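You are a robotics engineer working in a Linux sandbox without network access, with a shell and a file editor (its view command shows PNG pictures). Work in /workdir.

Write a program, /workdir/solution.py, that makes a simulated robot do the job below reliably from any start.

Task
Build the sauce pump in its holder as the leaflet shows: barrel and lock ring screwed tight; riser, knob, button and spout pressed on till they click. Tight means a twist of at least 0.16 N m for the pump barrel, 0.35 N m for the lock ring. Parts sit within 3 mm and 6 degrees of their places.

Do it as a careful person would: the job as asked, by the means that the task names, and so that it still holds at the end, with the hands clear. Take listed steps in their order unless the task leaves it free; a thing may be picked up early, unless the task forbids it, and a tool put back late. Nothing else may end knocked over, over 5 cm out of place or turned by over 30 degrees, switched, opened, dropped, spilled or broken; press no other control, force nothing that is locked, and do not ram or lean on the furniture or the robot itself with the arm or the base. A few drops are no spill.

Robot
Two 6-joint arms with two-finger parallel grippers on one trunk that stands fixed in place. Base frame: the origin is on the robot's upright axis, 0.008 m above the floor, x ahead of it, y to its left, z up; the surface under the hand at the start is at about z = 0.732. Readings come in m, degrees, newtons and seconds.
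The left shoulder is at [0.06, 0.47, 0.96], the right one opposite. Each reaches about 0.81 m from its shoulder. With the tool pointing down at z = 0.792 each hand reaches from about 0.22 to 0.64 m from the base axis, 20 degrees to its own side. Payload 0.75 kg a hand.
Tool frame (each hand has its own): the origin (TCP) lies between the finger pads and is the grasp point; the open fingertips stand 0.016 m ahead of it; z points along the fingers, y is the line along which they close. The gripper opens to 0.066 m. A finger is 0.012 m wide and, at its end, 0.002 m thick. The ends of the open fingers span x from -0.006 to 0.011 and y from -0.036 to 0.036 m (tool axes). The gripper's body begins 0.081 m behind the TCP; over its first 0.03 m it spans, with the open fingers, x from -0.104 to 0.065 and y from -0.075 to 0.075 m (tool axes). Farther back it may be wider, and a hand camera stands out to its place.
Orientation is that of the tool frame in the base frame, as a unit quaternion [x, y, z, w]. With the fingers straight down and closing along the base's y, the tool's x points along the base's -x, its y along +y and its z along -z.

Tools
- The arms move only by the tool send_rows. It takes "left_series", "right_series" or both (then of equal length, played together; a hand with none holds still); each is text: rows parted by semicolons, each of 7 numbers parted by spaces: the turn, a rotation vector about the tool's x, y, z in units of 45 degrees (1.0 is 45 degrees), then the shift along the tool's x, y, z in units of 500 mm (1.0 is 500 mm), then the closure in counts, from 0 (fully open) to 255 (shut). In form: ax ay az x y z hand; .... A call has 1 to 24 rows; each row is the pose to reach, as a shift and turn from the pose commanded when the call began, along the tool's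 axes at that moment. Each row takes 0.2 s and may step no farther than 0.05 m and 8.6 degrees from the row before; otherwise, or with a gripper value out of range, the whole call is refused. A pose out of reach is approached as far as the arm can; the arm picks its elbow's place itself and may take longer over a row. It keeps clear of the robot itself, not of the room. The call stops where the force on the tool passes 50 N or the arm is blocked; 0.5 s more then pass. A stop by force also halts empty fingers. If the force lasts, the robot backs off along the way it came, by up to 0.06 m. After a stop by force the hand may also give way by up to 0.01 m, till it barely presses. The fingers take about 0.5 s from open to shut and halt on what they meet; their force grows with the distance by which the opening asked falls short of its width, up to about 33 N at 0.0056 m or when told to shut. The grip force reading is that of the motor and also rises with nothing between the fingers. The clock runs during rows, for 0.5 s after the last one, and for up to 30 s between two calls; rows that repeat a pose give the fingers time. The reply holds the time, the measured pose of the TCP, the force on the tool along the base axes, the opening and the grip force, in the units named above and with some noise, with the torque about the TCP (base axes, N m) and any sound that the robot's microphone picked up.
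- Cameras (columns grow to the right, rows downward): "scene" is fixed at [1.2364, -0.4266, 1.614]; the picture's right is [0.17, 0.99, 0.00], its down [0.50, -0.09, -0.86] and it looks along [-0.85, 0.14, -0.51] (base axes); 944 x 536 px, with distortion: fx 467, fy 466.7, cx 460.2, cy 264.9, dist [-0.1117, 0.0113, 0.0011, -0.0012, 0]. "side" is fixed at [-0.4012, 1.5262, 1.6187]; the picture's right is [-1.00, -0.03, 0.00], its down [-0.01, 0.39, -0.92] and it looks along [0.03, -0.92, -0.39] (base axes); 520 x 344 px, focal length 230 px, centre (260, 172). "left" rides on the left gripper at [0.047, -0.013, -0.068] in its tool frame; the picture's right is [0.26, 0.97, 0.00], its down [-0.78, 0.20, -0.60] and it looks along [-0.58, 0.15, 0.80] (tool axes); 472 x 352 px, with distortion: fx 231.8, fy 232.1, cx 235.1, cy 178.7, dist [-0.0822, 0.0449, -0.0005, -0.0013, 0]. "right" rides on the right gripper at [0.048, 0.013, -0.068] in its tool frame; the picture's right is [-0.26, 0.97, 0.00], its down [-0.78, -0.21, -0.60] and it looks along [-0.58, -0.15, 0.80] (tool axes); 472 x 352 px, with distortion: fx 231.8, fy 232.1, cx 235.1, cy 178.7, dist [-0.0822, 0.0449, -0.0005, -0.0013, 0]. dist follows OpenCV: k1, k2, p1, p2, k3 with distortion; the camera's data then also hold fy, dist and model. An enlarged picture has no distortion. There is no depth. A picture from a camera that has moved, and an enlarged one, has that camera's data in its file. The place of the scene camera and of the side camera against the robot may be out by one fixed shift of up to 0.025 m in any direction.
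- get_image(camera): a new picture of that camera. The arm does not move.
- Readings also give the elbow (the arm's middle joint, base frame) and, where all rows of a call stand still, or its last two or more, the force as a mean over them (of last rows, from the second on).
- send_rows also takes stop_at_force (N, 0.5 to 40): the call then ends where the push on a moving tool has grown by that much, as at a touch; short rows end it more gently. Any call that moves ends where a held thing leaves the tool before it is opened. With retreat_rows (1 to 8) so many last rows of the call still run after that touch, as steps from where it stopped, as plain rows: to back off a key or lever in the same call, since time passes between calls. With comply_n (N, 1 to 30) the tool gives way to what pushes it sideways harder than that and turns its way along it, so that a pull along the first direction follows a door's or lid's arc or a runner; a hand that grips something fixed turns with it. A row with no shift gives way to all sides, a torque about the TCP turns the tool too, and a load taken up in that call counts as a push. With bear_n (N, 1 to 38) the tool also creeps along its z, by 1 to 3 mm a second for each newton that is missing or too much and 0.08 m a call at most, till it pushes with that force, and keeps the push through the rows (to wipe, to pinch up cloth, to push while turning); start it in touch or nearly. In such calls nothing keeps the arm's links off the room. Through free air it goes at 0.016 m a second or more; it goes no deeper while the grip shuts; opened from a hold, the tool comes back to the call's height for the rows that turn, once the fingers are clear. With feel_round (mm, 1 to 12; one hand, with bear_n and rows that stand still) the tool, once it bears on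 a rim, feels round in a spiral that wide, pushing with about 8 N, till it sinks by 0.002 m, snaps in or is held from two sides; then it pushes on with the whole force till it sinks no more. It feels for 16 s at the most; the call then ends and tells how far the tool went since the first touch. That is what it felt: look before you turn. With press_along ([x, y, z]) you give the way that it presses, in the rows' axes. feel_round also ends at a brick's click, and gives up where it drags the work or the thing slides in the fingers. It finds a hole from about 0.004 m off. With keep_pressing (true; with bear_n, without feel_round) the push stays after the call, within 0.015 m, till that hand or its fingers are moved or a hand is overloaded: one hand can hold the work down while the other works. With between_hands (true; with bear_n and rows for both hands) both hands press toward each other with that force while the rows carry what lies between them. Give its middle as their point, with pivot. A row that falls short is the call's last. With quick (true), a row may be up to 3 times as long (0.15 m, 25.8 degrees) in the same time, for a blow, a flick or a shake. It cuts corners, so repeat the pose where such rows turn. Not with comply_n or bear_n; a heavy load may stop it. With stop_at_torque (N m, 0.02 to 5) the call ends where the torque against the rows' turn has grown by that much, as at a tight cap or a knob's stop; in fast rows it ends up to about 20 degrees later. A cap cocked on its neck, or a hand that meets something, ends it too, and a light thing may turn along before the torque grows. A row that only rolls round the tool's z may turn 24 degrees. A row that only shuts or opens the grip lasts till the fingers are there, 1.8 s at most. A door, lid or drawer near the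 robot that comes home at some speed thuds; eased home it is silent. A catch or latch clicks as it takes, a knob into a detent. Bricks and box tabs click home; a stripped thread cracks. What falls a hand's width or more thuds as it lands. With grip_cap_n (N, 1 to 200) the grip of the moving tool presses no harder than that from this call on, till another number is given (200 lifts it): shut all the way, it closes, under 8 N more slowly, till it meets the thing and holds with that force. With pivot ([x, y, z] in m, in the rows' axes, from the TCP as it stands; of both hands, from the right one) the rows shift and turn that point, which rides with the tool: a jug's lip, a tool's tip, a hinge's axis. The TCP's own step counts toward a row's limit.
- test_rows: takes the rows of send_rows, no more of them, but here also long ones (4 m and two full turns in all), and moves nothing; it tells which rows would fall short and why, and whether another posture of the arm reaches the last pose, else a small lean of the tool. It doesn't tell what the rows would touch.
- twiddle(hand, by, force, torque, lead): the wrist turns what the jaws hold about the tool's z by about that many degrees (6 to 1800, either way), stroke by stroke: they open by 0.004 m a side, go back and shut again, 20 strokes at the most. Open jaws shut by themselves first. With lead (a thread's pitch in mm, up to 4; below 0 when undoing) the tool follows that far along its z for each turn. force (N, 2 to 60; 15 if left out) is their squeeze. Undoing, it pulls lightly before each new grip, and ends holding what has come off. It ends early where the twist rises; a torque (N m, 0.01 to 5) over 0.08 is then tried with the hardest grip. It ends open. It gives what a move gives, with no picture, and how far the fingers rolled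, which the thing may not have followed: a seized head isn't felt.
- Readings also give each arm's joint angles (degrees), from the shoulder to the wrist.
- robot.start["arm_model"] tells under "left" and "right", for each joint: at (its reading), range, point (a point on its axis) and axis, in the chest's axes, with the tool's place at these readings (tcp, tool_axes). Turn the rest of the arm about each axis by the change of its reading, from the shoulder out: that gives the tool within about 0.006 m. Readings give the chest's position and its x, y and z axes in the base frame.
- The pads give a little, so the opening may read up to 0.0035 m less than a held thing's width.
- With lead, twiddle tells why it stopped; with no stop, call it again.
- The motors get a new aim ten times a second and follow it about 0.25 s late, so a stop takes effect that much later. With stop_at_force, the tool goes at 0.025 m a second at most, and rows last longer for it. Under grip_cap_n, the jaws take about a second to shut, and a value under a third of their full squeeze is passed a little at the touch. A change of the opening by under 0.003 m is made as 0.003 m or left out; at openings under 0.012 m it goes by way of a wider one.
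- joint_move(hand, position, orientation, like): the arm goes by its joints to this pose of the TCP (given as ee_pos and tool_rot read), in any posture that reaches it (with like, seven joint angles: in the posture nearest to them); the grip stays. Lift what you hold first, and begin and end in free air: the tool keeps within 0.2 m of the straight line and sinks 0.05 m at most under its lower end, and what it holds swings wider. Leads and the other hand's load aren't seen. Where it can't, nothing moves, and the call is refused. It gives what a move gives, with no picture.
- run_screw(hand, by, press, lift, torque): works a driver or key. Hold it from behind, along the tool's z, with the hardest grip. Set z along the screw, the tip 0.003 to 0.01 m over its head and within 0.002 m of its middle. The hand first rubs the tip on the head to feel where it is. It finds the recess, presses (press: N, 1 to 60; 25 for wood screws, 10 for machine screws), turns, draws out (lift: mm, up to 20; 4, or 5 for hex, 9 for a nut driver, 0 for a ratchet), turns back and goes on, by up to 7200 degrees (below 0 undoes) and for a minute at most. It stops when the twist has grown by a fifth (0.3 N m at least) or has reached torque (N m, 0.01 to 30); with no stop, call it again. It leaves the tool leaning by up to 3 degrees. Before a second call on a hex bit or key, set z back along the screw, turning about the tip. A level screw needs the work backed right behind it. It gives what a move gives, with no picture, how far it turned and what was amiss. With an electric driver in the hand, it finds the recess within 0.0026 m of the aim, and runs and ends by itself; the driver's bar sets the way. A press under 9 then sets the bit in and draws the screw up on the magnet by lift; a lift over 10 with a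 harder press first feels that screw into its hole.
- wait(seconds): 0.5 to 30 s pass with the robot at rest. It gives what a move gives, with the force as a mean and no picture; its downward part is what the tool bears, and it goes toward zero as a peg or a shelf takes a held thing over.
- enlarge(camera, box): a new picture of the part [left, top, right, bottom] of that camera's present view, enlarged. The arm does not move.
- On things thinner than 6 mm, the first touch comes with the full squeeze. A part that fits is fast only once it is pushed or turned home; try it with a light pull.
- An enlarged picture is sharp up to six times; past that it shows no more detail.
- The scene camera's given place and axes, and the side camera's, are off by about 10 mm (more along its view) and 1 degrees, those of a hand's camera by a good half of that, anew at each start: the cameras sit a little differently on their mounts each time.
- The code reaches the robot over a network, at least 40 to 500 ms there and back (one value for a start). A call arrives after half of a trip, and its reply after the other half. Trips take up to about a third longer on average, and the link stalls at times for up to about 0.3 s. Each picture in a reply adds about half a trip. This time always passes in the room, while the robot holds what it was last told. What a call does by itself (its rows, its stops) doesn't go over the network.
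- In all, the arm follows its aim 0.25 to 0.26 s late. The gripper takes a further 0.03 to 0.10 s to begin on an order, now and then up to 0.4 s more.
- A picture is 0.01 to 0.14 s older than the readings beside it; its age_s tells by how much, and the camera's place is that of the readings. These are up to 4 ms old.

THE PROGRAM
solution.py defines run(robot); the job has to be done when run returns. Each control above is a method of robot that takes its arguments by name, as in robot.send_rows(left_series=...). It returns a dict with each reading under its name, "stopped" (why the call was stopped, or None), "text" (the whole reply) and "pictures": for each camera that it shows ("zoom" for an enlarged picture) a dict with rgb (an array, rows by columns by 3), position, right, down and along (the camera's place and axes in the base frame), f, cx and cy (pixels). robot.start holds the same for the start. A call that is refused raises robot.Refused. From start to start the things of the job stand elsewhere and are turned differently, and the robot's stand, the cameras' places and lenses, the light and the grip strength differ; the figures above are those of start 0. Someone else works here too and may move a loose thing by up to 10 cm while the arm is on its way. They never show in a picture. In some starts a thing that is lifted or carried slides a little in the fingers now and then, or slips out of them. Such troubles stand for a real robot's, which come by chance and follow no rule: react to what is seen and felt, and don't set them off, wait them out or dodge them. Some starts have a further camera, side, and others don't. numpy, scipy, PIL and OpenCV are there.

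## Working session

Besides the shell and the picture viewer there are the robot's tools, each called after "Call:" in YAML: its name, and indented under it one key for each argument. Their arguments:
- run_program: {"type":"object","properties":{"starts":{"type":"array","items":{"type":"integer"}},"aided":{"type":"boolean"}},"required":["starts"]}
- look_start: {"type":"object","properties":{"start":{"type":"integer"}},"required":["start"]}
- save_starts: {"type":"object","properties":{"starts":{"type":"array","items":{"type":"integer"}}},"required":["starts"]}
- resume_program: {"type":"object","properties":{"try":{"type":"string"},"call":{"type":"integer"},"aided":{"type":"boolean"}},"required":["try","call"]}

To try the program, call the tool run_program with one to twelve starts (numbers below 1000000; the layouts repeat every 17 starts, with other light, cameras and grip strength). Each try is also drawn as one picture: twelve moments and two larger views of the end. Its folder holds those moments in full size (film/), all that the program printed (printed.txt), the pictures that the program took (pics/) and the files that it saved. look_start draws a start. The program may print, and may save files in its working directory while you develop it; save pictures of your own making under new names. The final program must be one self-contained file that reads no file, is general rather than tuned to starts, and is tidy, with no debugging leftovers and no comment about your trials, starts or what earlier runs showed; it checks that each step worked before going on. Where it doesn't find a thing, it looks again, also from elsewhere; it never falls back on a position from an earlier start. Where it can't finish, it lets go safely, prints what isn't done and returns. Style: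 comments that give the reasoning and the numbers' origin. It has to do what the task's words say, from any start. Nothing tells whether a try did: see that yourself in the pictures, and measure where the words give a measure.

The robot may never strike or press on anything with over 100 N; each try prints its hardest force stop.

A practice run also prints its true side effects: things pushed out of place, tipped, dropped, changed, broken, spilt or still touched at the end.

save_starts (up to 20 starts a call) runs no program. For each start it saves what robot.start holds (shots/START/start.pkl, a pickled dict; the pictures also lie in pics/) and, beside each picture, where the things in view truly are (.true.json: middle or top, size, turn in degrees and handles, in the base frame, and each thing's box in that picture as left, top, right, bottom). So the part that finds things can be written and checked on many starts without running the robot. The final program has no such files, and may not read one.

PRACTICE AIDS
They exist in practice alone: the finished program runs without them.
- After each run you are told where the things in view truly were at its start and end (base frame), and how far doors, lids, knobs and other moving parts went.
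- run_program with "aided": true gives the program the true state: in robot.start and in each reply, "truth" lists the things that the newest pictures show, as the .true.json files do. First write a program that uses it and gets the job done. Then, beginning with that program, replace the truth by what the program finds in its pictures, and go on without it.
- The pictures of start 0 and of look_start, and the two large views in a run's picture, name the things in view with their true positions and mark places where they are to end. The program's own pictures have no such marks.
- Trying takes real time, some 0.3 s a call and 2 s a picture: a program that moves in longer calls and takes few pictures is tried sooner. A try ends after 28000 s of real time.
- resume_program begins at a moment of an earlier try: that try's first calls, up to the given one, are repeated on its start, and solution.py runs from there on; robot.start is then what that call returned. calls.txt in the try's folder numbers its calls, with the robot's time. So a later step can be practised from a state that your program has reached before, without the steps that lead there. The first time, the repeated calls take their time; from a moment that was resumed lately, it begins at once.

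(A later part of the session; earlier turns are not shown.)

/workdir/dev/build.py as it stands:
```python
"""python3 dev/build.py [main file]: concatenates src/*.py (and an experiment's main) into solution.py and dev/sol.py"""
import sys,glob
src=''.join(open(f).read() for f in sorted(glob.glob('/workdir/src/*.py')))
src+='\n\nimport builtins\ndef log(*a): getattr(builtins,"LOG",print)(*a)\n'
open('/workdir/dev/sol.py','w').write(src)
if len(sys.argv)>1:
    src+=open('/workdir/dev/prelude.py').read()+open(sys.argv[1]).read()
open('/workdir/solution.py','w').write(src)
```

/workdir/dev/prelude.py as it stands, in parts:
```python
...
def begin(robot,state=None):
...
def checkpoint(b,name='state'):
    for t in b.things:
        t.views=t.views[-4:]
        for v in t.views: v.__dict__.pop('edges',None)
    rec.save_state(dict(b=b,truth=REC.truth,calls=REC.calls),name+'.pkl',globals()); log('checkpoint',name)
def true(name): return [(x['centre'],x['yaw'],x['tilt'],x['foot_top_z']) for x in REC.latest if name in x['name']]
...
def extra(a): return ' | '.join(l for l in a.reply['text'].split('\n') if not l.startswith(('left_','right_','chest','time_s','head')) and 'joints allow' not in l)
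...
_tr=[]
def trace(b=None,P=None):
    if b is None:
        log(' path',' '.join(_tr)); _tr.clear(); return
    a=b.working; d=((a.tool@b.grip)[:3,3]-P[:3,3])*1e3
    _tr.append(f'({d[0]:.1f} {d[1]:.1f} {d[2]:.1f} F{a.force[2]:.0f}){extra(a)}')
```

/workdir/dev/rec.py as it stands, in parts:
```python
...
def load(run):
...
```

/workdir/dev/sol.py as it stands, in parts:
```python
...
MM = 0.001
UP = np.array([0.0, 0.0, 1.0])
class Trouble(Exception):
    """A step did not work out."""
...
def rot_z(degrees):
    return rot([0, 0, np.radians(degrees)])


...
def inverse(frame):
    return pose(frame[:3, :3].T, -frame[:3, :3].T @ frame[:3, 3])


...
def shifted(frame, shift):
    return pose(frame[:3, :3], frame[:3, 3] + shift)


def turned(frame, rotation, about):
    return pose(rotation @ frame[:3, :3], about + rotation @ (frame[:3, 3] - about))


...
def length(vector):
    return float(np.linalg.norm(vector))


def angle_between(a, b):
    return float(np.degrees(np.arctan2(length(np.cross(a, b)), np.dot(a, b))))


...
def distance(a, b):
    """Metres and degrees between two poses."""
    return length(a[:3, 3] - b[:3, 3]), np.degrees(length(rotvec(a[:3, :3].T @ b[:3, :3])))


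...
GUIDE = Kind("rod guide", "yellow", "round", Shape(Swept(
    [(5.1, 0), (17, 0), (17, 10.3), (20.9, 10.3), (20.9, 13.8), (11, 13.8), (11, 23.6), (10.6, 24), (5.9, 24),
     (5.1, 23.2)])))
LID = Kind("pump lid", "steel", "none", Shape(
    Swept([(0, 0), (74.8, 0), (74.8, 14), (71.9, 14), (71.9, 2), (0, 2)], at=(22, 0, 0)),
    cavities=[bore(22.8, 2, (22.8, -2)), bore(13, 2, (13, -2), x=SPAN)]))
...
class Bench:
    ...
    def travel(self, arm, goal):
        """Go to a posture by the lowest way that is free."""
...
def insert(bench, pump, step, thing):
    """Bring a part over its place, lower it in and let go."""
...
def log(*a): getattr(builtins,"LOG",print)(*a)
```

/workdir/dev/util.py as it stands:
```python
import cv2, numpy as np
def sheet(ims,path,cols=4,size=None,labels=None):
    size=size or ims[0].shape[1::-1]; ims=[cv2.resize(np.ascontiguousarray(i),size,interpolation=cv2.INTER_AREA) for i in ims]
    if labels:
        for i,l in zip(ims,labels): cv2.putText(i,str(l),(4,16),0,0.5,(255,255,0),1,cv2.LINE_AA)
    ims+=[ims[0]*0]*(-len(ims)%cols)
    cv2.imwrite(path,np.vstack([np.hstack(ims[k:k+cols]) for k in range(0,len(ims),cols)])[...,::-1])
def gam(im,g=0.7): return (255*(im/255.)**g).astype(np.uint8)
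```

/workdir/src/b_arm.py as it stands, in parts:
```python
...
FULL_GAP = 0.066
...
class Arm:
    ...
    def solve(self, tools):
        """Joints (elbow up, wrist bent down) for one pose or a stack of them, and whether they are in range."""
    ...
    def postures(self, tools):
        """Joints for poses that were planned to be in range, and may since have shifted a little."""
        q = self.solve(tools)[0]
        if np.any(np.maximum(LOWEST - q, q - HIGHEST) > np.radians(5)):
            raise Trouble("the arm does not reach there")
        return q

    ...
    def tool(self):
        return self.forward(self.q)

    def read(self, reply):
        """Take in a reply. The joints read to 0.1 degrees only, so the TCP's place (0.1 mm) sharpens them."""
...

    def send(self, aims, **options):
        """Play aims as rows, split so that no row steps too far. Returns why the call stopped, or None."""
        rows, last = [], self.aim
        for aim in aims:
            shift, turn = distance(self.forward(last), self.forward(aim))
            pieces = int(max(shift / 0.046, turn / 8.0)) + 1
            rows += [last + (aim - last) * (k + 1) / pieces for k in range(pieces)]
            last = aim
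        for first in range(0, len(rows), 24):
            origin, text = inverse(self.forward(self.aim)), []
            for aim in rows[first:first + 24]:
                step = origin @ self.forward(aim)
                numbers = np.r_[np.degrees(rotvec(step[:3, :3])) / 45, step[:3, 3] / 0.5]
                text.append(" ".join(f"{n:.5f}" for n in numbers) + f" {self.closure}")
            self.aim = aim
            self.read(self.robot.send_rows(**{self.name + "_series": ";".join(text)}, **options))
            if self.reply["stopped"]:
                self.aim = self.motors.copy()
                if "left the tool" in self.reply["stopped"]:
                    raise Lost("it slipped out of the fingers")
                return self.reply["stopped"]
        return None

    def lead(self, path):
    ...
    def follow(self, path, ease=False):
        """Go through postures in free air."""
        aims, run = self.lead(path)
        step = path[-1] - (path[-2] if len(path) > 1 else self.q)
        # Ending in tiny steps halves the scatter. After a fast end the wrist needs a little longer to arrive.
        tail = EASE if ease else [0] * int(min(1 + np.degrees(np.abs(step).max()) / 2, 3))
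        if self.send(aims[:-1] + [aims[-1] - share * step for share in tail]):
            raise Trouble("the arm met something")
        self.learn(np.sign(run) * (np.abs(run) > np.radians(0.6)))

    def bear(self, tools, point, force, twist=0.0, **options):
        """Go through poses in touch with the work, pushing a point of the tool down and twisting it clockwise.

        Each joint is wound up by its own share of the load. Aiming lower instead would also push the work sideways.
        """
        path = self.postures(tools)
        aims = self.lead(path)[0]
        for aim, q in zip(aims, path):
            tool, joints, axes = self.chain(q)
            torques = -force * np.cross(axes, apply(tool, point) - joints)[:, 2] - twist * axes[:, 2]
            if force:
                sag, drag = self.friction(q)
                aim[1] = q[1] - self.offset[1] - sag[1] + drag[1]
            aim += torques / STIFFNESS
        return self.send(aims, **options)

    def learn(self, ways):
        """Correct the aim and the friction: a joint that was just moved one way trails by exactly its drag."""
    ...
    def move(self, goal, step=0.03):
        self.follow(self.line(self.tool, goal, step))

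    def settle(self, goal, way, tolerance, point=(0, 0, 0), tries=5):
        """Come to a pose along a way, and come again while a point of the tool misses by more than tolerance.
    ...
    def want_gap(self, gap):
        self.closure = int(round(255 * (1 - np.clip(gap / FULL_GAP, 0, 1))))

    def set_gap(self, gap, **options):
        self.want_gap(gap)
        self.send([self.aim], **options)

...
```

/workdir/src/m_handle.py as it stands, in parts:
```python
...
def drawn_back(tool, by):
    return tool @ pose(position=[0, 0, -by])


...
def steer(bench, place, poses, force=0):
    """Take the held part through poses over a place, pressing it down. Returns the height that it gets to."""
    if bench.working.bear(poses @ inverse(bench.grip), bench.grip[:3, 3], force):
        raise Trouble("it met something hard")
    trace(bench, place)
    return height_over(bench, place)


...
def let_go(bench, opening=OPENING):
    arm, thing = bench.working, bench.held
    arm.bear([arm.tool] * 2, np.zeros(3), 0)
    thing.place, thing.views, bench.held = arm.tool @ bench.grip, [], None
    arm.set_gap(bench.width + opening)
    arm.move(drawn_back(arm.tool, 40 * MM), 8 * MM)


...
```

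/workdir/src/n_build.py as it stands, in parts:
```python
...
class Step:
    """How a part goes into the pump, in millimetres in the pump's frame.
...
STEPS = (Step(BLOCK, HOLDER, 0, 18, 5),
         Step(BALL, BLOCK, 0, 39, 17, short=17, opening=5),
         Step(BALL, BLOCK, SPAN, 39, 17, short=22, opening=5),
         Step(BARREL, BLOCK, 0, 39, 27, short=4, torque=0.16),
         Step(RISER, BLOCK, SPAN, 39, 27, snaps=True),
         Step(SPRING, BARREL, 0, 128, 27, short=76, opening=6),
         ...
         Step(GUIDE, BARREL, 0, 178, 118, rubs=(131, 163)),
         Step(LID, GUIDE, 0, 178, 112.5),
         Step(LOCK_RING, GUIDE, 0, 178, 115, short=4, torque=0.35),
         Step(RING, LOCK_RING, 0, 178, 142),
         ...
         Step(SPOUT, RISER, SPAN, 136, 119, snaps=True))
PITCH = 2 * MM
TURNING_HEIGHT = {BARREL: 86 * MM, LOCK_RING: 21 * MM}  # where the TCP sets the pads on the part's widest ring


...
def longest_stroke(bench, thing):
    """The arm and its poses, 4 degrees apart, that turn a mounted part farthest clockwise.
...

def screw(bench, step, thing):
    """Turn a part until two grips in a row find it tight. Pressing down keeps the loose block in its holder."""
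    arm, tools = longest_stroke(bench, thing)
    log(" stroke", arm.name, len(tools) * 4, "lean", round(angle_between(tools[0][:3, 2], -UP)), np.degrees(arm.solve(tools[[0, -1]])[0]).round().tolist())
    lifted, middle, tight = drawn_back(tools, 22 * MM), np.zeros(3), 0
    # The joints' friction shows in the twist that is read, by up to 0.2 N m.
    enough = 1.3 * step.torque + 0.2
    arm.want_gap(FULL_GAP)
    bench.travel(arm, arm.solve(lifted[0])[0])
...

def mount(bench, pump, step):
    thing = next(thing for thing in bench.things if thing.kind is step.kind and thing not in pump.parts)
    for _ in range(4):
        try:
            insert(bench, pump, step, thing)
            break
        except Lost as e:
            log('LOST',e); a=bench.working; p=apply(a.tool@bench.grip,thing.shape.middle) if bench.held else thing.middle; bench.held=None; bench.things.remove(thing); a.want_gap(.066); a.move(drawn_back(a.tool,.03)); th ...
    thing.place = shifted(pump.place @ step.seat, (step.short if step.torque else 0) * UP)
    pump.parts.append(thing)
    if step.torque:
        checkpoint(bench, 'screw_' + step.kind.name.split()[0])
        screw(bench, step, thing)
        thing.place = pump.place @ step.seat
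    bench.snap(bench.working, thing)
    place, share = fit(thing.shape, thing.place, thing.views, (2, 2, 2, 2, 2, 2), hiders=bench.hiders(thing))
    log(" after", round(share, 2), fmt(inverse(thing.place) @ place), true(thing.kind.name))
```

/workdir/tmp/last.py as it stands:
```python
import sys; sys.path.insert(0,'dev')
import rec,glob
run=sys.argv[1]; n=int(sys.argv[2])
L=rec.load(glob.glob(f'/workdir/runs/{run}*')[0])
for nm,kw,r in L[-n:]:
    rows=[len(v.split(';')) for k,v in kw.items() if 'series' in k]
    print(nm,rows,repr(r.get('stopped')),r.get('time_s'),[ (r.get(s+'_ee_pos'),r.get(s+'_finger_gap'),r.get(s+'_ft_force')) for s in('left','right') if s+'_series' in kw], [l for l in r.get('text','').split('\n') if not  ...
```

```bash
cd /workdir && python3 tmp/last.py 038 9 | cut -c1-200; python3 - <<'E'
import sys; sys.path.insert(0,'/workdir/dev')
import rec
L=rec.load('/workdir/runs/038_start17')
for n,k,r in L[-9:]: print(r['left_moment'],r['left_joint angles'],[(x['name'][:6],x['centre'],x['tilt'],x['yaw']) for x in r.get('truth',[]) if 'lock' in x['name']])
E
```

```text
send_rows [12] None 1174.3 [([0.4714, 0.0556, 0.8785], 0.066, [1.9, -2.0, 0.2])] []
send_rows [13] None 1177.5 [([0.4732, 0.0549, 0.8829], 0.066, [3.7, -3.1, 2.3])] []
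send_rows [13] None 1180.8 [([0.472, 0.0563, 0.8769], 0.066, [-6.8, 6.6, 0.0])] []
send_rows [13] None 1184.0 [([0.4725, 0.0558, 0.8759], 0.066, [1.2, -1.6, 2.0])] []
send_rows [13] None 1187.2 [([0.4716, 0.0567, 0.8692], 0.066, [3.8, -3.3, 2.1])] []
send_rows [1] None 1188.7 [([0.4715, 0.0567, 0.8693], 0.0558, [0.9, -1.6, -0.8])] []
send_rows [2] None 1189.7 [([0.4716, 0.0568, 0.8691], 0.0558, [-7.4, 7.7, 6.9])] []
send_rows [24] None 1196.8 [([0.4807, 0.0624, 0.8666], 0.0534, [9.1, -5.4, 11.7])] []
send_rows [24] 'stopped in row 11 (left hand): the held thing left the tool; the commanded pose is now the measured one' 1200.3 [([0.4774, 0.0586, 0.8757], 0.0, [-5.9, 5.2, -1.9])] ['stopped in row 11
[0.17, 0.07, 0.02] [45.6, 54.5, 0.0, 36.9, -1.0, 87.1, 160.7] [('valve ', [0.472, 0.03, 0.754], 0, -89.0), ('lock r', [0.472, 0.058, 0.858], 0, -158.0)]
[0.12, 0.1, 0.0] [45.5, 54.8, 0.0, 35.6, -1.2, 87.8, 160.3] [('valve ', [0.472, 0.03, 0.754], 0, -89.0), ('lock r', [0.472, 0.058, 0.858], 0, -158.0)]
[-0.02, 0.0, -0.02] [45.5, 55.4, 0.0, 35.6, -1.2, 88.1, 160.6] [('valve ', [0.472, 0.03, 0.754], 0, -89.0), ('lock r', [0.472, 0.058, 0.858], 0, -158.0)]
[0.14, 0.14, -0.01] [45.5, 55.4, 0.0, 35.7, -1.2, 87.7, 160.6] [('valve ', [0.472, 0.03, 0.754], 0, -89.0), ('lock r', [0.472, 0.058, 0.858], 0, -158.0)]
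[0.1, 0.1, -0.01] [45.5, 55.5, 0.0, 36.8, -1.2, 86.9, 160.6] [('valve ', [0.472, 0.03, 0.754], 0, -89.0), ('lock r', [0.472, 0.058, 0.858], 0, -158.0)]
[0.22, -0.16, 0.02] [45.5, 55.6, 0.0, 36.5, -1.2, 87.2, 160.6] [('valve ', [0.472, 0.03, 0.754], 0, -89.0), ('lock r', [0.472, 0.058, 0.858], 0, -158.0)]
[-0.19, -0.23, 0.02] [45.5, 55.7, 0.0, 36.5, -1.2, 87.2, 160.6] [('valve ', [0.472, 0.03, 0.754], 0, -89.0), ('lock r', [0.472, 0.058, 0.858], 0, -158.0)]
[-0.32, -0.23, 1.14] [44.6, 56.2, 0.0, 36.0, -1.6, 86.8, 72.7] [('valve ', [0.472, 0.03, 0.755], 3, -89.0), ('lock r', [0.465, 0.057, 0.859], 3, -171.0)]
[-0.15, -0.1, -0.02] [45.1, 55.2, 0.0, 36.1, -1.6, 87.1, 27.9] [('valve ', [0.47, 0.029, 0.759], 16, -87.0), ('lock r', [0.44, 0.051, 0.86], 16, -169.0)]
```

```bash
cd /workdir
python3 - <<'E'
p='src/b_arm.py'; s=open(p).read()
s=s.replace('''                self.aim = self.motors.copy()
                if "left''','''                self.aim, self.doubt = self.motors.copy(), np.full(6, 8.0)
                if "left''')
s=s.replace("def bear(self, tools, point, force, twist=0.0, **options):","def bear(self, tools, force, point=(0, 0, 0)):")
s=s.replace("pushing a point of the tool down and twisting it clockwise.","pushing a point of the tool down.")
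s=s.replace("[:, 2] - twist * axes[:, 2]","[:, 2]")
s=s.replace('''        return self.send(aims, **options)

    def learn''','''        self.send(aims)

    def learn''')
s=s.replace('''    def send(self, aims, **options):
        """Play aims as rows, split so that no row steps too far. Returns why the call stopped, or None."""''','''    def send(self, aims):
        """Play aims as rows, split so that no row steps too far."""''')
s=s.replace('''";".join(text)}, **options))''','''";".join(text)}))''')
s=s.replace('''                return self.reply["stopped"]
        return None
''','''                raise Trouble("the arm met something")
''')
s=s.replace('''        if self.send(aims[:-1] + [aims[-1] - share * step for share in tail]):
            raise Trouble("the arm met something")
''','''        self.send(aims[:-1] + [aims[-1] - share * step for share in tail])
''')
s=s.replace('''    def set_gap(self, gap, **options):
        self.want_gap(gap)
        self.send([self.aim], **options)''','''    def set_gap(self, gap):
        self.want_gap(gap)
        self.send([self.aim])''')
open(p,'w').write(s)
p='src/m_handle.py'; s=open(p).read()
s=s.replace('''    if bench.working.bear(poses @ inverse(bench.grip), bench.grip[:3, 3], force):
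        raise Trouble("it met something hard")
''','''    bench.working.bear(poses @ inverse(bench.grip), force, bench.grip[:3, 3])
''')
s=s.replace("arm.bear([arm.tool] * 2, np.zeros(3), 0)","arm.bear([arm.tool] * 2, 0)")
open(p,'w').write(s)
p='src/n_build.py'; s=open(p).read()
s=s.replace("Step(LID, GUIDE, 0, 178, 112.5)","Step(LID, GUIDE, 0, 178, 112)").replace("115, short=4, torque=0.35","115, short=6, torque=0.35")
old=s[s.index("def screw("):s.index("def mount(")]
new='''def turn(arm, first, span, left, torque):
    """Turn the gripped part by up to span degrees. Returns how far it went and whether it is tight.

    The twist is read between short calls, as a stop on torque misses a thread that is tight from the outset.
    The calls get shorter still when few degrees of the thread are left.
    """
    # The joints' friction shows in the reading, the more so the more the hand leans.
    friction = 0.1 + 0.35 * length(first[:2, 2])
    start, width, angle, firm = shifted(first, (arm.tool[2, 3] - first[2, 3]) * UP), arm.gap, 0, 0
    arm.bear([start] * 2, HOLD_DOWN)
    while angle < span and firm < 2:
        step = 1 if arm.moment[2] > friction + 0.15 else np.clip(left - angle - 20, 4, 32)
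        angles = np.linspace(angle, min(angle + step, span), int(step / 4) + 2)[1:]
        tools = [shifted(turned(start, rot_z(-each), start[:3, 3]), -PITCH * each / 360 * UP) for each in angles]
        arm.bear(tools, HOLD_DOWN)
        angle, firm = angles[-1], firm + 1 if arm.moment[2] > torque + friction + 0.12 else 0
        _tr.append(f"{angle:.0f}:{arm.moment[2]:.2f}/{arm.force[2]:.0f}/{distance(arm.tool, tools[-1])[1]:.1f}/{distance(arm.tool, tools[-1])[0] / MM:.1f}{extra(arm)}")
        if abs(arm.gap - width) > 2 * MM or length((arm.tool - tools[-1])[:2, 3]) > 4 * MM:
            break
    trace()
    arm.bear([arm.tool] * 2, 0)
    return angle, firm >= 2


def screw(bench, step, thing):
    """Turn a part that stands on its thread until it is tight, stroke by stroke."""
    arm, tools = longest_stroke(bench, thing)
    log(" stroke", arm.name, len(tools) * 4, "lean", round(angle_between(tools[0][:3, 2], -UP)), np.degrees(arm.solve(tools[[0, -1]])[0]).round().tolist())
    left = 360 * step.short / PITCH
    arm.want_gap(FULL_GAP)
    bench.travel(arm, arm.postures(drawn_back(tools[0], 22 * MM)))
    while left > -720:
        first = shifted(tools[0], (PITCH * max(left, 0) / 360 - step.short) * UP)
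        arm.settle(first, first[:3, 2], 1.5 * MM)
        arm.set_gap(0)
        angle, tight = turn(arm, first, 4 * len(tools) - 4, left, step.torque)
        left -= angle
        arm.set_gap(FULL_GAP)
        arm.move(drawn_back(arm.tool, 22 * MM), 8 * MM)
        if tight:
            log(" tight", left, true(thing.kind.name))
            return
        arm.follow(arm.postures(drawn_back(tools[:int(angle / 4) + 1:2][::-1], 22 * MM)))
    raise Trouble("it does not get tight")


'''
s=s.replace(old,new)
s=s.replace("PITCH = 2 * MM\n","PITCH = 2 * MM\nHOLD_DOWN = 12  # newtons that keep the loose valve block in its holder while a thread is turned\n")
open(p,'w').write(s)
E
cat > dev/exp_d.py <<'E'
def run(robot):
    b=begin(robot,'038_start17/screw_lock.pkl'); pump=b.pump; s=STEPS[9]; th=pump.parts[-1]; th.place=shifted(pump.place@s.seat,.006*UP)
    screw(b,s,th); th.place=pump.place@s.seat; checkpoint(b,'s9')
    for k,s in list(enumerate(STEPS))[10:]:
        log('STEP',s.kind.name); mount(b,pump,s); checkpoint(b,f's{k}')
E
python3 dev/build.py dev/exp_d.py
```

```text
(no output)
```

Call:
resume_program:
  try: "038_start17"
  call: 462
  aided: true

```text
start 17: the program crashed; ended at 1743 s after 324 calls; force stops 0; side effects: none; picture: runs/039_start17/film.png
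truly, at the start (base frame, m): valve block middle [0.311, 0.306, 0.749], turned 107.0 degrees; valve ball middle [0.617, -0.13, 0.74], turned 30.0 degrees; valve ball middle [0.635, -0.217, 0.74], turned -135.0 degrees; return spring middle [0.582, 0.163, 0.754], turned 159.0 degrees; piston middle [0.398, -0.056, 0.785], turned -65.0 degrees; rod guide middle [0.35, 0.151, 0.744], turned 177.0 degrees; pump lid middle [0.369, -0.186, 0.739], turned -90.0 degrees; portion ring middle [0.447, -0.294, 0.736], turned -92.0 degrees; pump barrel middle [0.31, 0.05, 0.757], turned -131.0 degrees; riser pipe middle [0.59, -0.04, 0.747], turned 12.0 degrees; lock ring middle [0.484, 0.354, 0.743], turned -135.0 degrees; pump knob middle [0.324, -0.052, 0.743], turned -128.0 degrees; colour button middle [0.645, -0.374, 0.739], turned 115.0 degrees; spout middle [0.619, -0.291, 0.746], turned -27.0 degrees; drying board middle [0.553, -0.225, 0.743], turned -86.0 degrees
truly, at the end (base frame, m): valve block middle [0.473, 0.028, 0.754], turned -88.0 degrees; piston middle [0.471, 0.056, 0.857], turned -120.0 degrees; rod guide middle [0.472, 0.056, 0.862], turned -101.0 degrees; pump lid middle [0.472, 0.034, 0.851], turned -87.0 degrees; portion ring middle [0.472, 0.056, 0.878], turned 49.0 degrees; pump barrel middle [0.472, 0.056, 0.809], turned 61.0 degrees; riser pipe middle [0.474, -0.01, 0.813], turned -73.0 degrees; lock ring middle [0.472, 0.056, 0.858], turned -155.0 degrees; pump knob middle [0.471, 0.056, 0.91], turned -173.0 degrees; spout middle [0.312, -0.075, 0.742], turned 38.0 degrees; drying board middle [0.553, -0.225, 0.743], turned -86.0 degrees
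Traceback (most recent call last):
  File "solution.py", line 1974, in run
    log('STEP',s.kind.name); mount(b,pump,s); checkpoint(b,f's{k}')
                             ~~~~~^^^^^^^^^^
  File "solution.py", line 1916, in mount
    insert(bench, pump, step, thing)
    ~~~~~~^^^^^^^^^^^^^^^^^^^^^^^^^^
  File "solution.py", line 1831, in insert
    place = bring(bench, thing, [goal])
  File "solution.py", line 1722, in bring
    raise Trouble("it keeps shifting")
<run_path>.Trouble: it keeps shifting
```

```bash
cd /workdir && grep -v "settle\|plan\|hover\| gap \|released" $(ls -d runs/*|tail -1)/log.txt | cut -c1-460
```

```text
[462]  stroke left 288 lean 0 [[45.0, 56.0, 36.0, -0.0, 89.0, 153.0], [45.0, 56.0, 36.0, -0.0, 89.0, -131.0]]
[478]  path 32:0.06/20/0.6/1.6 64:0.06/15/0.6/1.6 96:0.08/17/0.5/1.7 128:0.06/17/0.4/1.6 160:0.05/20/0.6/1.2 192:0.05/17/0.3/1.5 224:0.02/18/0.4/1.5 256:0.06/17/0.1/1.3 284:0.03/18/0.4/0.9
[497]  path 32:0.05/15/0.5/0.7 64:0.05/16/0.7/0.9 96:0.05/21/0.6/1.0 128:0.05/11/0.4/1.4 160:0.07/14/0.5/1.1 192:0.05/12/0.5/1.2 224:0.03/15/0.7/0.8 256:0.08/12/0.3/1.3 284:0.04/18/0.4/1.0
[516]  path 32:0.09/20/0.5/0.6 64:0.03/19/0.5/1.0 96:0.06/15/0.3/1.2 128:0.08/21/0.4/1.3 160:0.08/20/0.5/1.0 192:0.04/14/0.5/0.9 224:0.09/14/0.5/1.0 256:0.05/16/0.3/0.9 284:0.07/15/0.3/0.5
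[544]  path 32:0.04/17/0.7/0.7 64:0.10/16/0.6/0.7 96:0.09/16/0.4/0.6 128:0.10/13/0.5/1.1 160:0.04/15/0.3/1.0 192:0.06/22/0.5/0.9 208:0.03/13/0.3/1.0 212:0.07/21/0.5/1.0 216:0.05/20/0.4/0.9 220:0.08/18/0.7/0.8 224:0.06/17/0.6/0.8 228:0.03/20/0.6/0.8 232:0.15/18/1.1/0.7 236:0.46/19/2.1/0.7 237:0.53/14/2.3/0.7 238:0.63/21/2.5/0.8 239:0.67/19/2.8/0.8
[547]  tight -11.0 [([0.471, 0.058, 0.858], -157.0, 0, [0.847, 0.869])]
[547] checkpoint s9
[547] STEP portion ring
[547] hold left lean 9 [ 0.26 -0.09  0.75] pick [ 69.  59.  55.   6.  60. 141.]
[554]  in hand 0.78 0.78 [-0.25  0.09  0.5 ] [ 0.   -0.09 -0.  ] 0.0228
[554] hold left lean 10 [0.47 0.07 0.89] goal [ 43.  44.  55.   5.  73. 149.]
[556]  in hand 0.73 0.73 [-0.11  0.05  0.16] [ 0.14 -0.04  0.02] 0.0228
[556]  peek 0.97 0.02
[558]  mouth 0.58 [ 0.19 -2.12  0.25]
[574]  path (0.2 -0.3 34.2 F2) (0.8 -1.2 33.1 F1) (0.5 -0.8 28.6 F2) (-0.5 0.4 21.4 F-2) (-0.7 0.3 13.3 F-1) (-0.0 -0.1 8.9 F1) (0.0 -0.2 4.8 F1) (0.5 -0.3 -0.3 F3) (1.4 -0.7 -0.6 F9) (1.3 -0.7 -0.7 F8)
[574]  release [([0.472, 0.055, 0.878], 49.0, 1, [0.874, 0.883]), ([0.447, -0.294, 0.736], -92.0, 0, [0.732, 0.741])]
[578]  after 0.78 [ 0.85 -0.01  0.03] [ 0.04 -0.31  0.01] [([0.471, 0.055, 0.878], 51.0, 0, [0.874, 0.883]), ([0.447, -0.294, 0.736], -92.0, 0, [0.732, 0.741])]
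[578] checkpoint s10
[578] STEP portion ring
[578] hold right lean 27 [ 0.45 -0.29  0.75] pick [ 33.  48.  80. -18.  74. 150.]
[588]  in hand 0.77 0.76 [0.26 0.84 0.41] [-0.17 -1.64  0.09] 0.0224
[588] hold right lean 28 [0.47 0.05 0.9 ] goal [53. 52. 42. -3. 58.  6.]
[591]  in hand 0.68 0.69 [-0.22  0.07 -0.  ] [ 0.09  0.89 -0.05] 0.0224
[591]  peek 0.84 0.02
[593]  mouth 0.49 [0.58 1.31 0.85]
[608]  path (0.1 -0.9 22.6 F2) (0.0 -0.5 18.0 F3) (0.5 -0.1 13.4 F1) (0.3 -0.3 9.7 F3) (0.5 0.0 6.2 F3) (0.4 -0.1 1.5 F3) (1.8 1.4 0.4 F12) (1.4 1.1 0.5 F3) (1.8 1.3 0.3 F9)
[608]  release [([0.473, 0.057, 0.878], 50.0, 1, [0.874, 0.883]), ([0.473, 0.057, 0.887], 65.0, 1, [0.883, 0.892])]
[612]  after 0.76 [-0.96  1.8  -0.39] [0.02 0.24 0.01] [([0.473, 0.057, 0.878], 49.0, 0, [0.874, 0.883]), ([0.473, 0.057, 0.887], 64.0, 0, [0.883, 0.892])]
[612] checkpoint s11
[612] STEP pump knob
[612] hold left lean 8 [ 0.32 -0.05  0.76] pick [  65.   57.   57.   -6.   61. -142.]
[623]  in hand 0.63 0.64 [-0.11 -0.08  0.42] [-0.16  0.75 -0.03] 0.0405
[623] hold left lean 9 [0.47 0.06 0.92] goal [ 43.  44.  49.   4.  79. 150.]
[627]  in hand 0.62 0.61 [0.56 0.04 0.05] [0.26 0.23 0.04] 0.0405
[627]  peek 0.95 0.04
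[629]  mouth 0.73 [ 1.17 -0.51 -0.4 ]
[639]  path (0.2 -0.2 11.4 F0) (0.4 -0.3 8.6 F-0) (0.8 -0.5 7.8 F3) (-0.5 0.5 0.2 F-2) (0.1 -0.3 -1.4 F9)heard: snap (0.3 -0.3 -1.5 F8) (0.6 -0.5 -1.6 F14)
[640]  path (0.5 -0.5 -1.5 F8)
[640]  release [([0.473, 0.057, 0.91], -173.0, 0, [0.899, 0.922])]
[644]  after 0.64 [ 0.79 -0.54 -1.07] [-0.25  0.52  0.01] [([0.472, 0.056, 0.91], -173.0, 0, [0.899, 0.922])]
[644] checkpoint s12
[644] STEP colour button
[644] hold right lean 39 [ 0.65 -0.38  0.75] pick [-1. 54. 73. 52. 43. 85.]
[652]  in hand 0.72 0.72 [-0.15  0.91 -0.53] [0.28 0.8  0.24] 0.0241
[652] hold right lean 39 [0.47 0.05 0.94] goal [ 46.  45.  53.  25.  50. 138.]
[655]  in hand 0.72 0.76 [ 0.12 -0.03 -0.19] [-0.27  0.14 -0.21] 0.0241
[655]  peek 1.0 0.04
[657]  mouth 0.58 [ 0.42 -0.49 -0.41]
[666]  path (-0.4 0.8 1.8 F0) (1.7 1.8 1.6 F6) (1.2 1.3 1.6 F9)
[670]  path (0.9 1.2 1.3 F13) (0.7 0.9 1.3 F18) (-0.2 0.6 1.6 F20) (-0.4 0.0 0.4 F21)heard: snap
[670]  release [([0.472, 0.056, 0.924], 135.0, 0, [0.917, 0.932])]
[674]  after 0.77 [ 0.54 -0.73  0.29] [0.07 0.22 0.  ] [([0.471, 0.056, 0.924], 135.0, 0, [0.917, 0.932])]
[674] checkpoint s13
[674] STEP spout
[674] hold right lean 37 [ 0.61 -0.28  0.76] pick [10. 51. 77. 49. 41. 94.]
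[680]  in hand 0.5 0.49 [-1.3   0.41  0.31] [-0.89  3.35  0.67] 0.0255
[680] hold right lean 37 [ 0.3  -0.09  0.75] put [ 43.  40. 104.  56.  46.  47.]
[682]  in hand 0.44 0.45 [-0.11 -0.68  0.12] [0.65 1.02 0.27] 0.0255
[690]  path (-1.3 -2.0 25.2 F2) (3.3 2.5 22.4 F2) (1.0 -0.0 18.0 F2) (-0.3 -0.2 12.5 F1) (0.8 1.2 7.1 F2) (0.9 1.0 2.2 F2) (0.3 0.7 -2.3 F3) (0.7 0.8 -3.0 F7)
[693] hold right lean 40 [ 0.3  -0.09  0.75] pick [ 41.  41. 104.  61.  47.  42.]
[700]  in hand 0.46 0.44 [-1.5  -0.29 -0.41] [-0.35  1.4   0.72] 0.0255
[700] hold right lean 39 [ 0.3  -0.09  0.75] put [ 42.  40. 104.  58.  47.  44.]
[702]  in hand 0.47 0.45 [-0.04  0.05  0.02] [0.35 0.57 0.04] 0.0255
[711]  path (0.0 -0.6 24.7 F3) (-1.1 -1.1 19.1 F2) (2.7 3.0 16.3 F1) (-1.4 -0.9 10.1 F2) (0.1 -0.0 5.2 F2) (-0.6 -0.2 0.4 F2) (-0.6 -0.6 -2.8 F6) (-0.3 0.5 -2.9 F8) (-0.0 0.8 -3.1 F7)
[714] hold right lean 40 [ 0.3  -0.09  0.75] pick [ 41.  41. 104.  60.  48.  42.]
[720]  in hand 0.46 0.48 [-1.38 -0.37 -0.95] [-0.28  1.07  0.1 ] 0.0255
[720] hold right lean 39 [ 0.3  -0.09  0.75] put [ 42.  40. 104.  59.  47.  44.]
[722]  in hand 0.47 0.48 [ 0.03  0.02 -0.03] [-0.27  0.45 -0.28] 0.0255
[729]  path (0.1 0.2 26.0 F2) (0.1 -0.4 20.3 F2) (-0.4 -0.7 15.5 F2) (0.8 -0.4 10.2 F2) (-0.7 -0.9 3.2 F2) (1.1 0.4 -1.0 F1) (0.8 -0.3 -3.3 F5)
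[732] hold right lean 40 [ 0.3  -0.09  0.75] pick [ 41.  41. 104.  60.  47.  42.]
[738]  in hand 0.51 0.52 [-0.87 -0.29 -0.99] [-0.25  1.04  0.02] 0.0255
[738] hold right lean 39 [ 0.3  -0.09  0.75] put [ 42.  40. 104.  58.  47.  44.]
[740]  in hand 0.47 0.46 [ 0.01  0.01 -0.  ] [0.07 0.55 0.11] 0.0255
[746]  path (0.9 -0.9 21.7 F1) (0.3 -0.3 16.6 F2) (-0.4 -0.1 11.3 F3) (-0.6 -0.0 6.0 F2) (-1.0 -0.4 -0.8 F2) (0.2 0.5 -3.2 F7)
[749] hold right lean 40 [ 0.3  -0.09  0.75] pick [ 41.  41. 104.  60.  48.  42.]
[756]  in hand 0.49 0.48 [-1.26 -0.55 -2.31] [-1.19  0.52  1.59] 0.0258
[756] hold right lean 40 [ 0.3  -0.09  0.75] put [ 42.  41. 103.  58.  49.  44.]
[758]  in hand 0.5 0.5 [-0.03  0.02 -0.01] [-0.01  0.31  0.02] 0.0258
[763]  path (-0.3 0.0 22.1 F3) (0.5 0.6 15.7 F1) (-0.4 1.1 8.6 F2) (-0.3 0.8 1.6 F2) (0.3 1.6 -3.1 F3)
[766] hold right lean 41 [ 0.3  -0.09  0.75] pick [ 41.  41. 104.  61.  47.  41.]
[774]  in hand 0.51 0.5 [-1.25  0.14 -1.16] [-0.19  0.83 -1.74] 0.0255
[774] hold right lean 40 [ 0.3  -0.09  0.75] put [ 42.  40. 104.  59.  47.  46.]
[776]  in hand 0.47 0.47 [ 0.01 -0.23  0.  ] [-0.84  0.66 -0.77] 0.0255
[783]  path (-0.4 0.2 24.0 F2) (-0.6 -0.1 16.1 F2) (-1.1 -0.5 8.1 F2) (0.0 0.5 1.3 F2) (0.8 1.8 -0.6 F8) (0.9 1.7 -0.8 F13) (1.0 1.8 -1.0 F9)
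```

```bash
cd /workdir
cat tmp/p1.py; cat dev/off.py | head -45
```

```text
import sys; sys.path.insert(0,'/workdir/dev')
from off import *
import builtins; builtins.LOG=lambda *a:None
Z={BLOCK:(0,5,.03),BALL:(0,17,.04),BARREL:(0,23,.04),RISER:(66,23,.04),SPRING:(0,90,.05),PISTON:(0,69,.07),GUIDE:(0,114,.075),LID:(0,108.5,.08),LOCK_RING:(0,111,.075),RING:(0,138,.05),KNOB:(0,165,.03),BUTTON:(0,183,.03),SPOUT:(66,115,.03)}
def world(s):
    run=glob.glob(f'/workdir/runs/01[13]_start{s}')[0]; arms,views,t,truth=survey(run); G=pickle.load(open(run+'/guess.pkl','rb'))
    b=Bench.__new__(Bench); b.arms,b.table,b.things,b.held,b.working=arms,t,[],None,None
    for k in (HOLDER,BOARD,LEAFLET,DISH): 
        g,r=G[k.name]; b.things+=[Thing(k,g[i][1]) for i in r[:k.count]]
    for k in PARTS:
        for x in [x for x in truth if k.name in x['name']][:k.count]:
            tilt=x.get('tilt',0); g,r=G[k.name]
            if k in(BLOCK,LID) : P=g[r[0]][1]
            elif k is SPOUT: P=g[r[0]][1] if r else k.usual_rests()[0]
            elif k in(BARREL,RISER): P=pose(rot_z(x['yaw'])@rot_y(tilt)) if not r else g[r[0]][1]
            else: P=np.eye(4)
            th=Thing(k,P); m=np.array(x['centre']); m[2]=max(m[2],t+(th.middle-th.skin)[:,2].max()) if m[2]-t-(th.middle-th.skin)[:,2].max()>.0035 else t+(th.middle-th.skin)[:,2].max(); th.place=shifted(th.place,m-th.middle); b.things.append(th)
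    return b
if __name__=='__main__':
  print({k.name[-5:]:len(grips(k)[0]) for k in PARTS})
  for s in map(int,sys.argv[1:]):
    b=world(s); H=b.things[0].place; out=f'{s} ({H[0,3]:.2f},{H[1,3]:.2f}):'; t0=time.time()
    for k in PARTS:
        for n,th in enumerate([t for t in b.things if t.kind is k]):
            x,z,lift=Z[k]
            if k is BALL: x,z=(0,34) if n==0 else (66,36)
            goal=Stop(H@pose(position=[x*MM,0,(z+9*n*(k is RING))*MM]),0,lift); o=''
            for _ in range(8):
                c,f=cheapest_chain(b,th,[goal],[])
                if c>4: c,f=cheapest_chain(b,th,[goal],free_stops(b,th))
                if f is None: o+='FAIL'; break
                if not o: o=f'{c:.0f}:'
                stop,arm,tool,w=f; lean=angle_between(tool[:3,2],-UP)
                if stop is None: b.held,b.grip,b.width,b.working=th,inverse(tool)@th.place,w,arm; o+=f'{arm.name[0].upper()}{lean:.0f}'
                else:
                    th.place=k.like(tool@b.grip); b.held=None; o+=f'>{lean:.0f}' if abs(angle_between(tool[:3,2],-UP))>=0 else ''
                    if stop is goal: break
                    o+='u' if stop.place[2,2]>.9 else 'l'
            b.held=None; th.place=goal.place if k is not SPRING else shifted(goal.place,[0,0,-.066]); out+=f' {k.name.split()[-1][:3]} {o}'
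    print(out,f'{time.time()-t0:.0f}s',flush=True)
"""offline: arms and views of a logged survey"""
import sys,pickle,os,glob,json,time; sys.path.insert(0,'/workdir/dev')
from sol import *
from util import *
import rec
def raw(run):
    L=rec.load(run)
    class R: start=L[0][2]
    arms={n:Arm(R,n) for n in('left','right')}; views=[]
    for n,kw,r in L[1:]:
        if n=='send_rows':
            for a in arms.values(): a.read(r)
        if n=='get_image' and len(views)<32:
            a=arms[kw['camera']]; v=View(r['pictures'][a.name],a); v.before=a.motors.copy(); v.age=r['pictures'][a.name].get('age_s'); v.truth=r.get('truth',[]); views.append(v)
    return list(arms.values()),views,L
def survey(run):
    arms,views,L=raw(run); c=run+'/cal.pkl'
    if not os.path.exists(c):
        t,m=calibrate(arms,views,0.738); pickle.dump((t,[(a.offset,a.mount) for a in arms]),open(c,'wb'))
    t,cal=pickle.load(open(c,'rb'))
    for a,(o,m) in zip(arms,cal): a.offset,a.mount=o,m
    for v in views: v.locate()
    truth={}
    for v in views:
        for x in v.truth: 
            if not any(n==x['name'] and length(np.array(c)-x['centre'])<.012 for n,c in truth): truth[(x['name'],tuple(x['centre']))]=x
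    return arms,views,t,list(truth.values())
def chart(run,views,t):
    f=run+'/chart.pkl'
    if not os.path.exists(f):
        d=Chart(views,t,(.18,-.75),(.86,.72)); d.views=None; del d.edges; pickle.dump(d,open(f,'wb'))
    c=pickle.load(open(f,'rb')); c.views=views; return c
def state(run,name='state.pkl'):
    import sol
    class U(pickle.Unpickler):
        def persistent_load(s,k): return {**rec._names(vars(sol)),'robot':None}[k]
    return U(open(f'{run}/{name}','rb')).load()
def overlay(v,things,hiders=(),scale=1,g=0.7,cols=((0,255,255),(255,0,255),(255,255,0))):
    im=cv2.resize(gam(v.rgb,g),None,fx=scale,fy=scale,interpolation=cv2.INTER_CUBIC)
    for (sh,P),c in zip(things,cols*9):
        for p in Sighting(v,sh,P,[np.eye(4)],hiders).pixels: cv2.circle(im,tuple(np.round(((p+0.5)*scale-0.5)*8).astype(int)),8,c,-1,cv2.LINE_AA,3)
    return im
```

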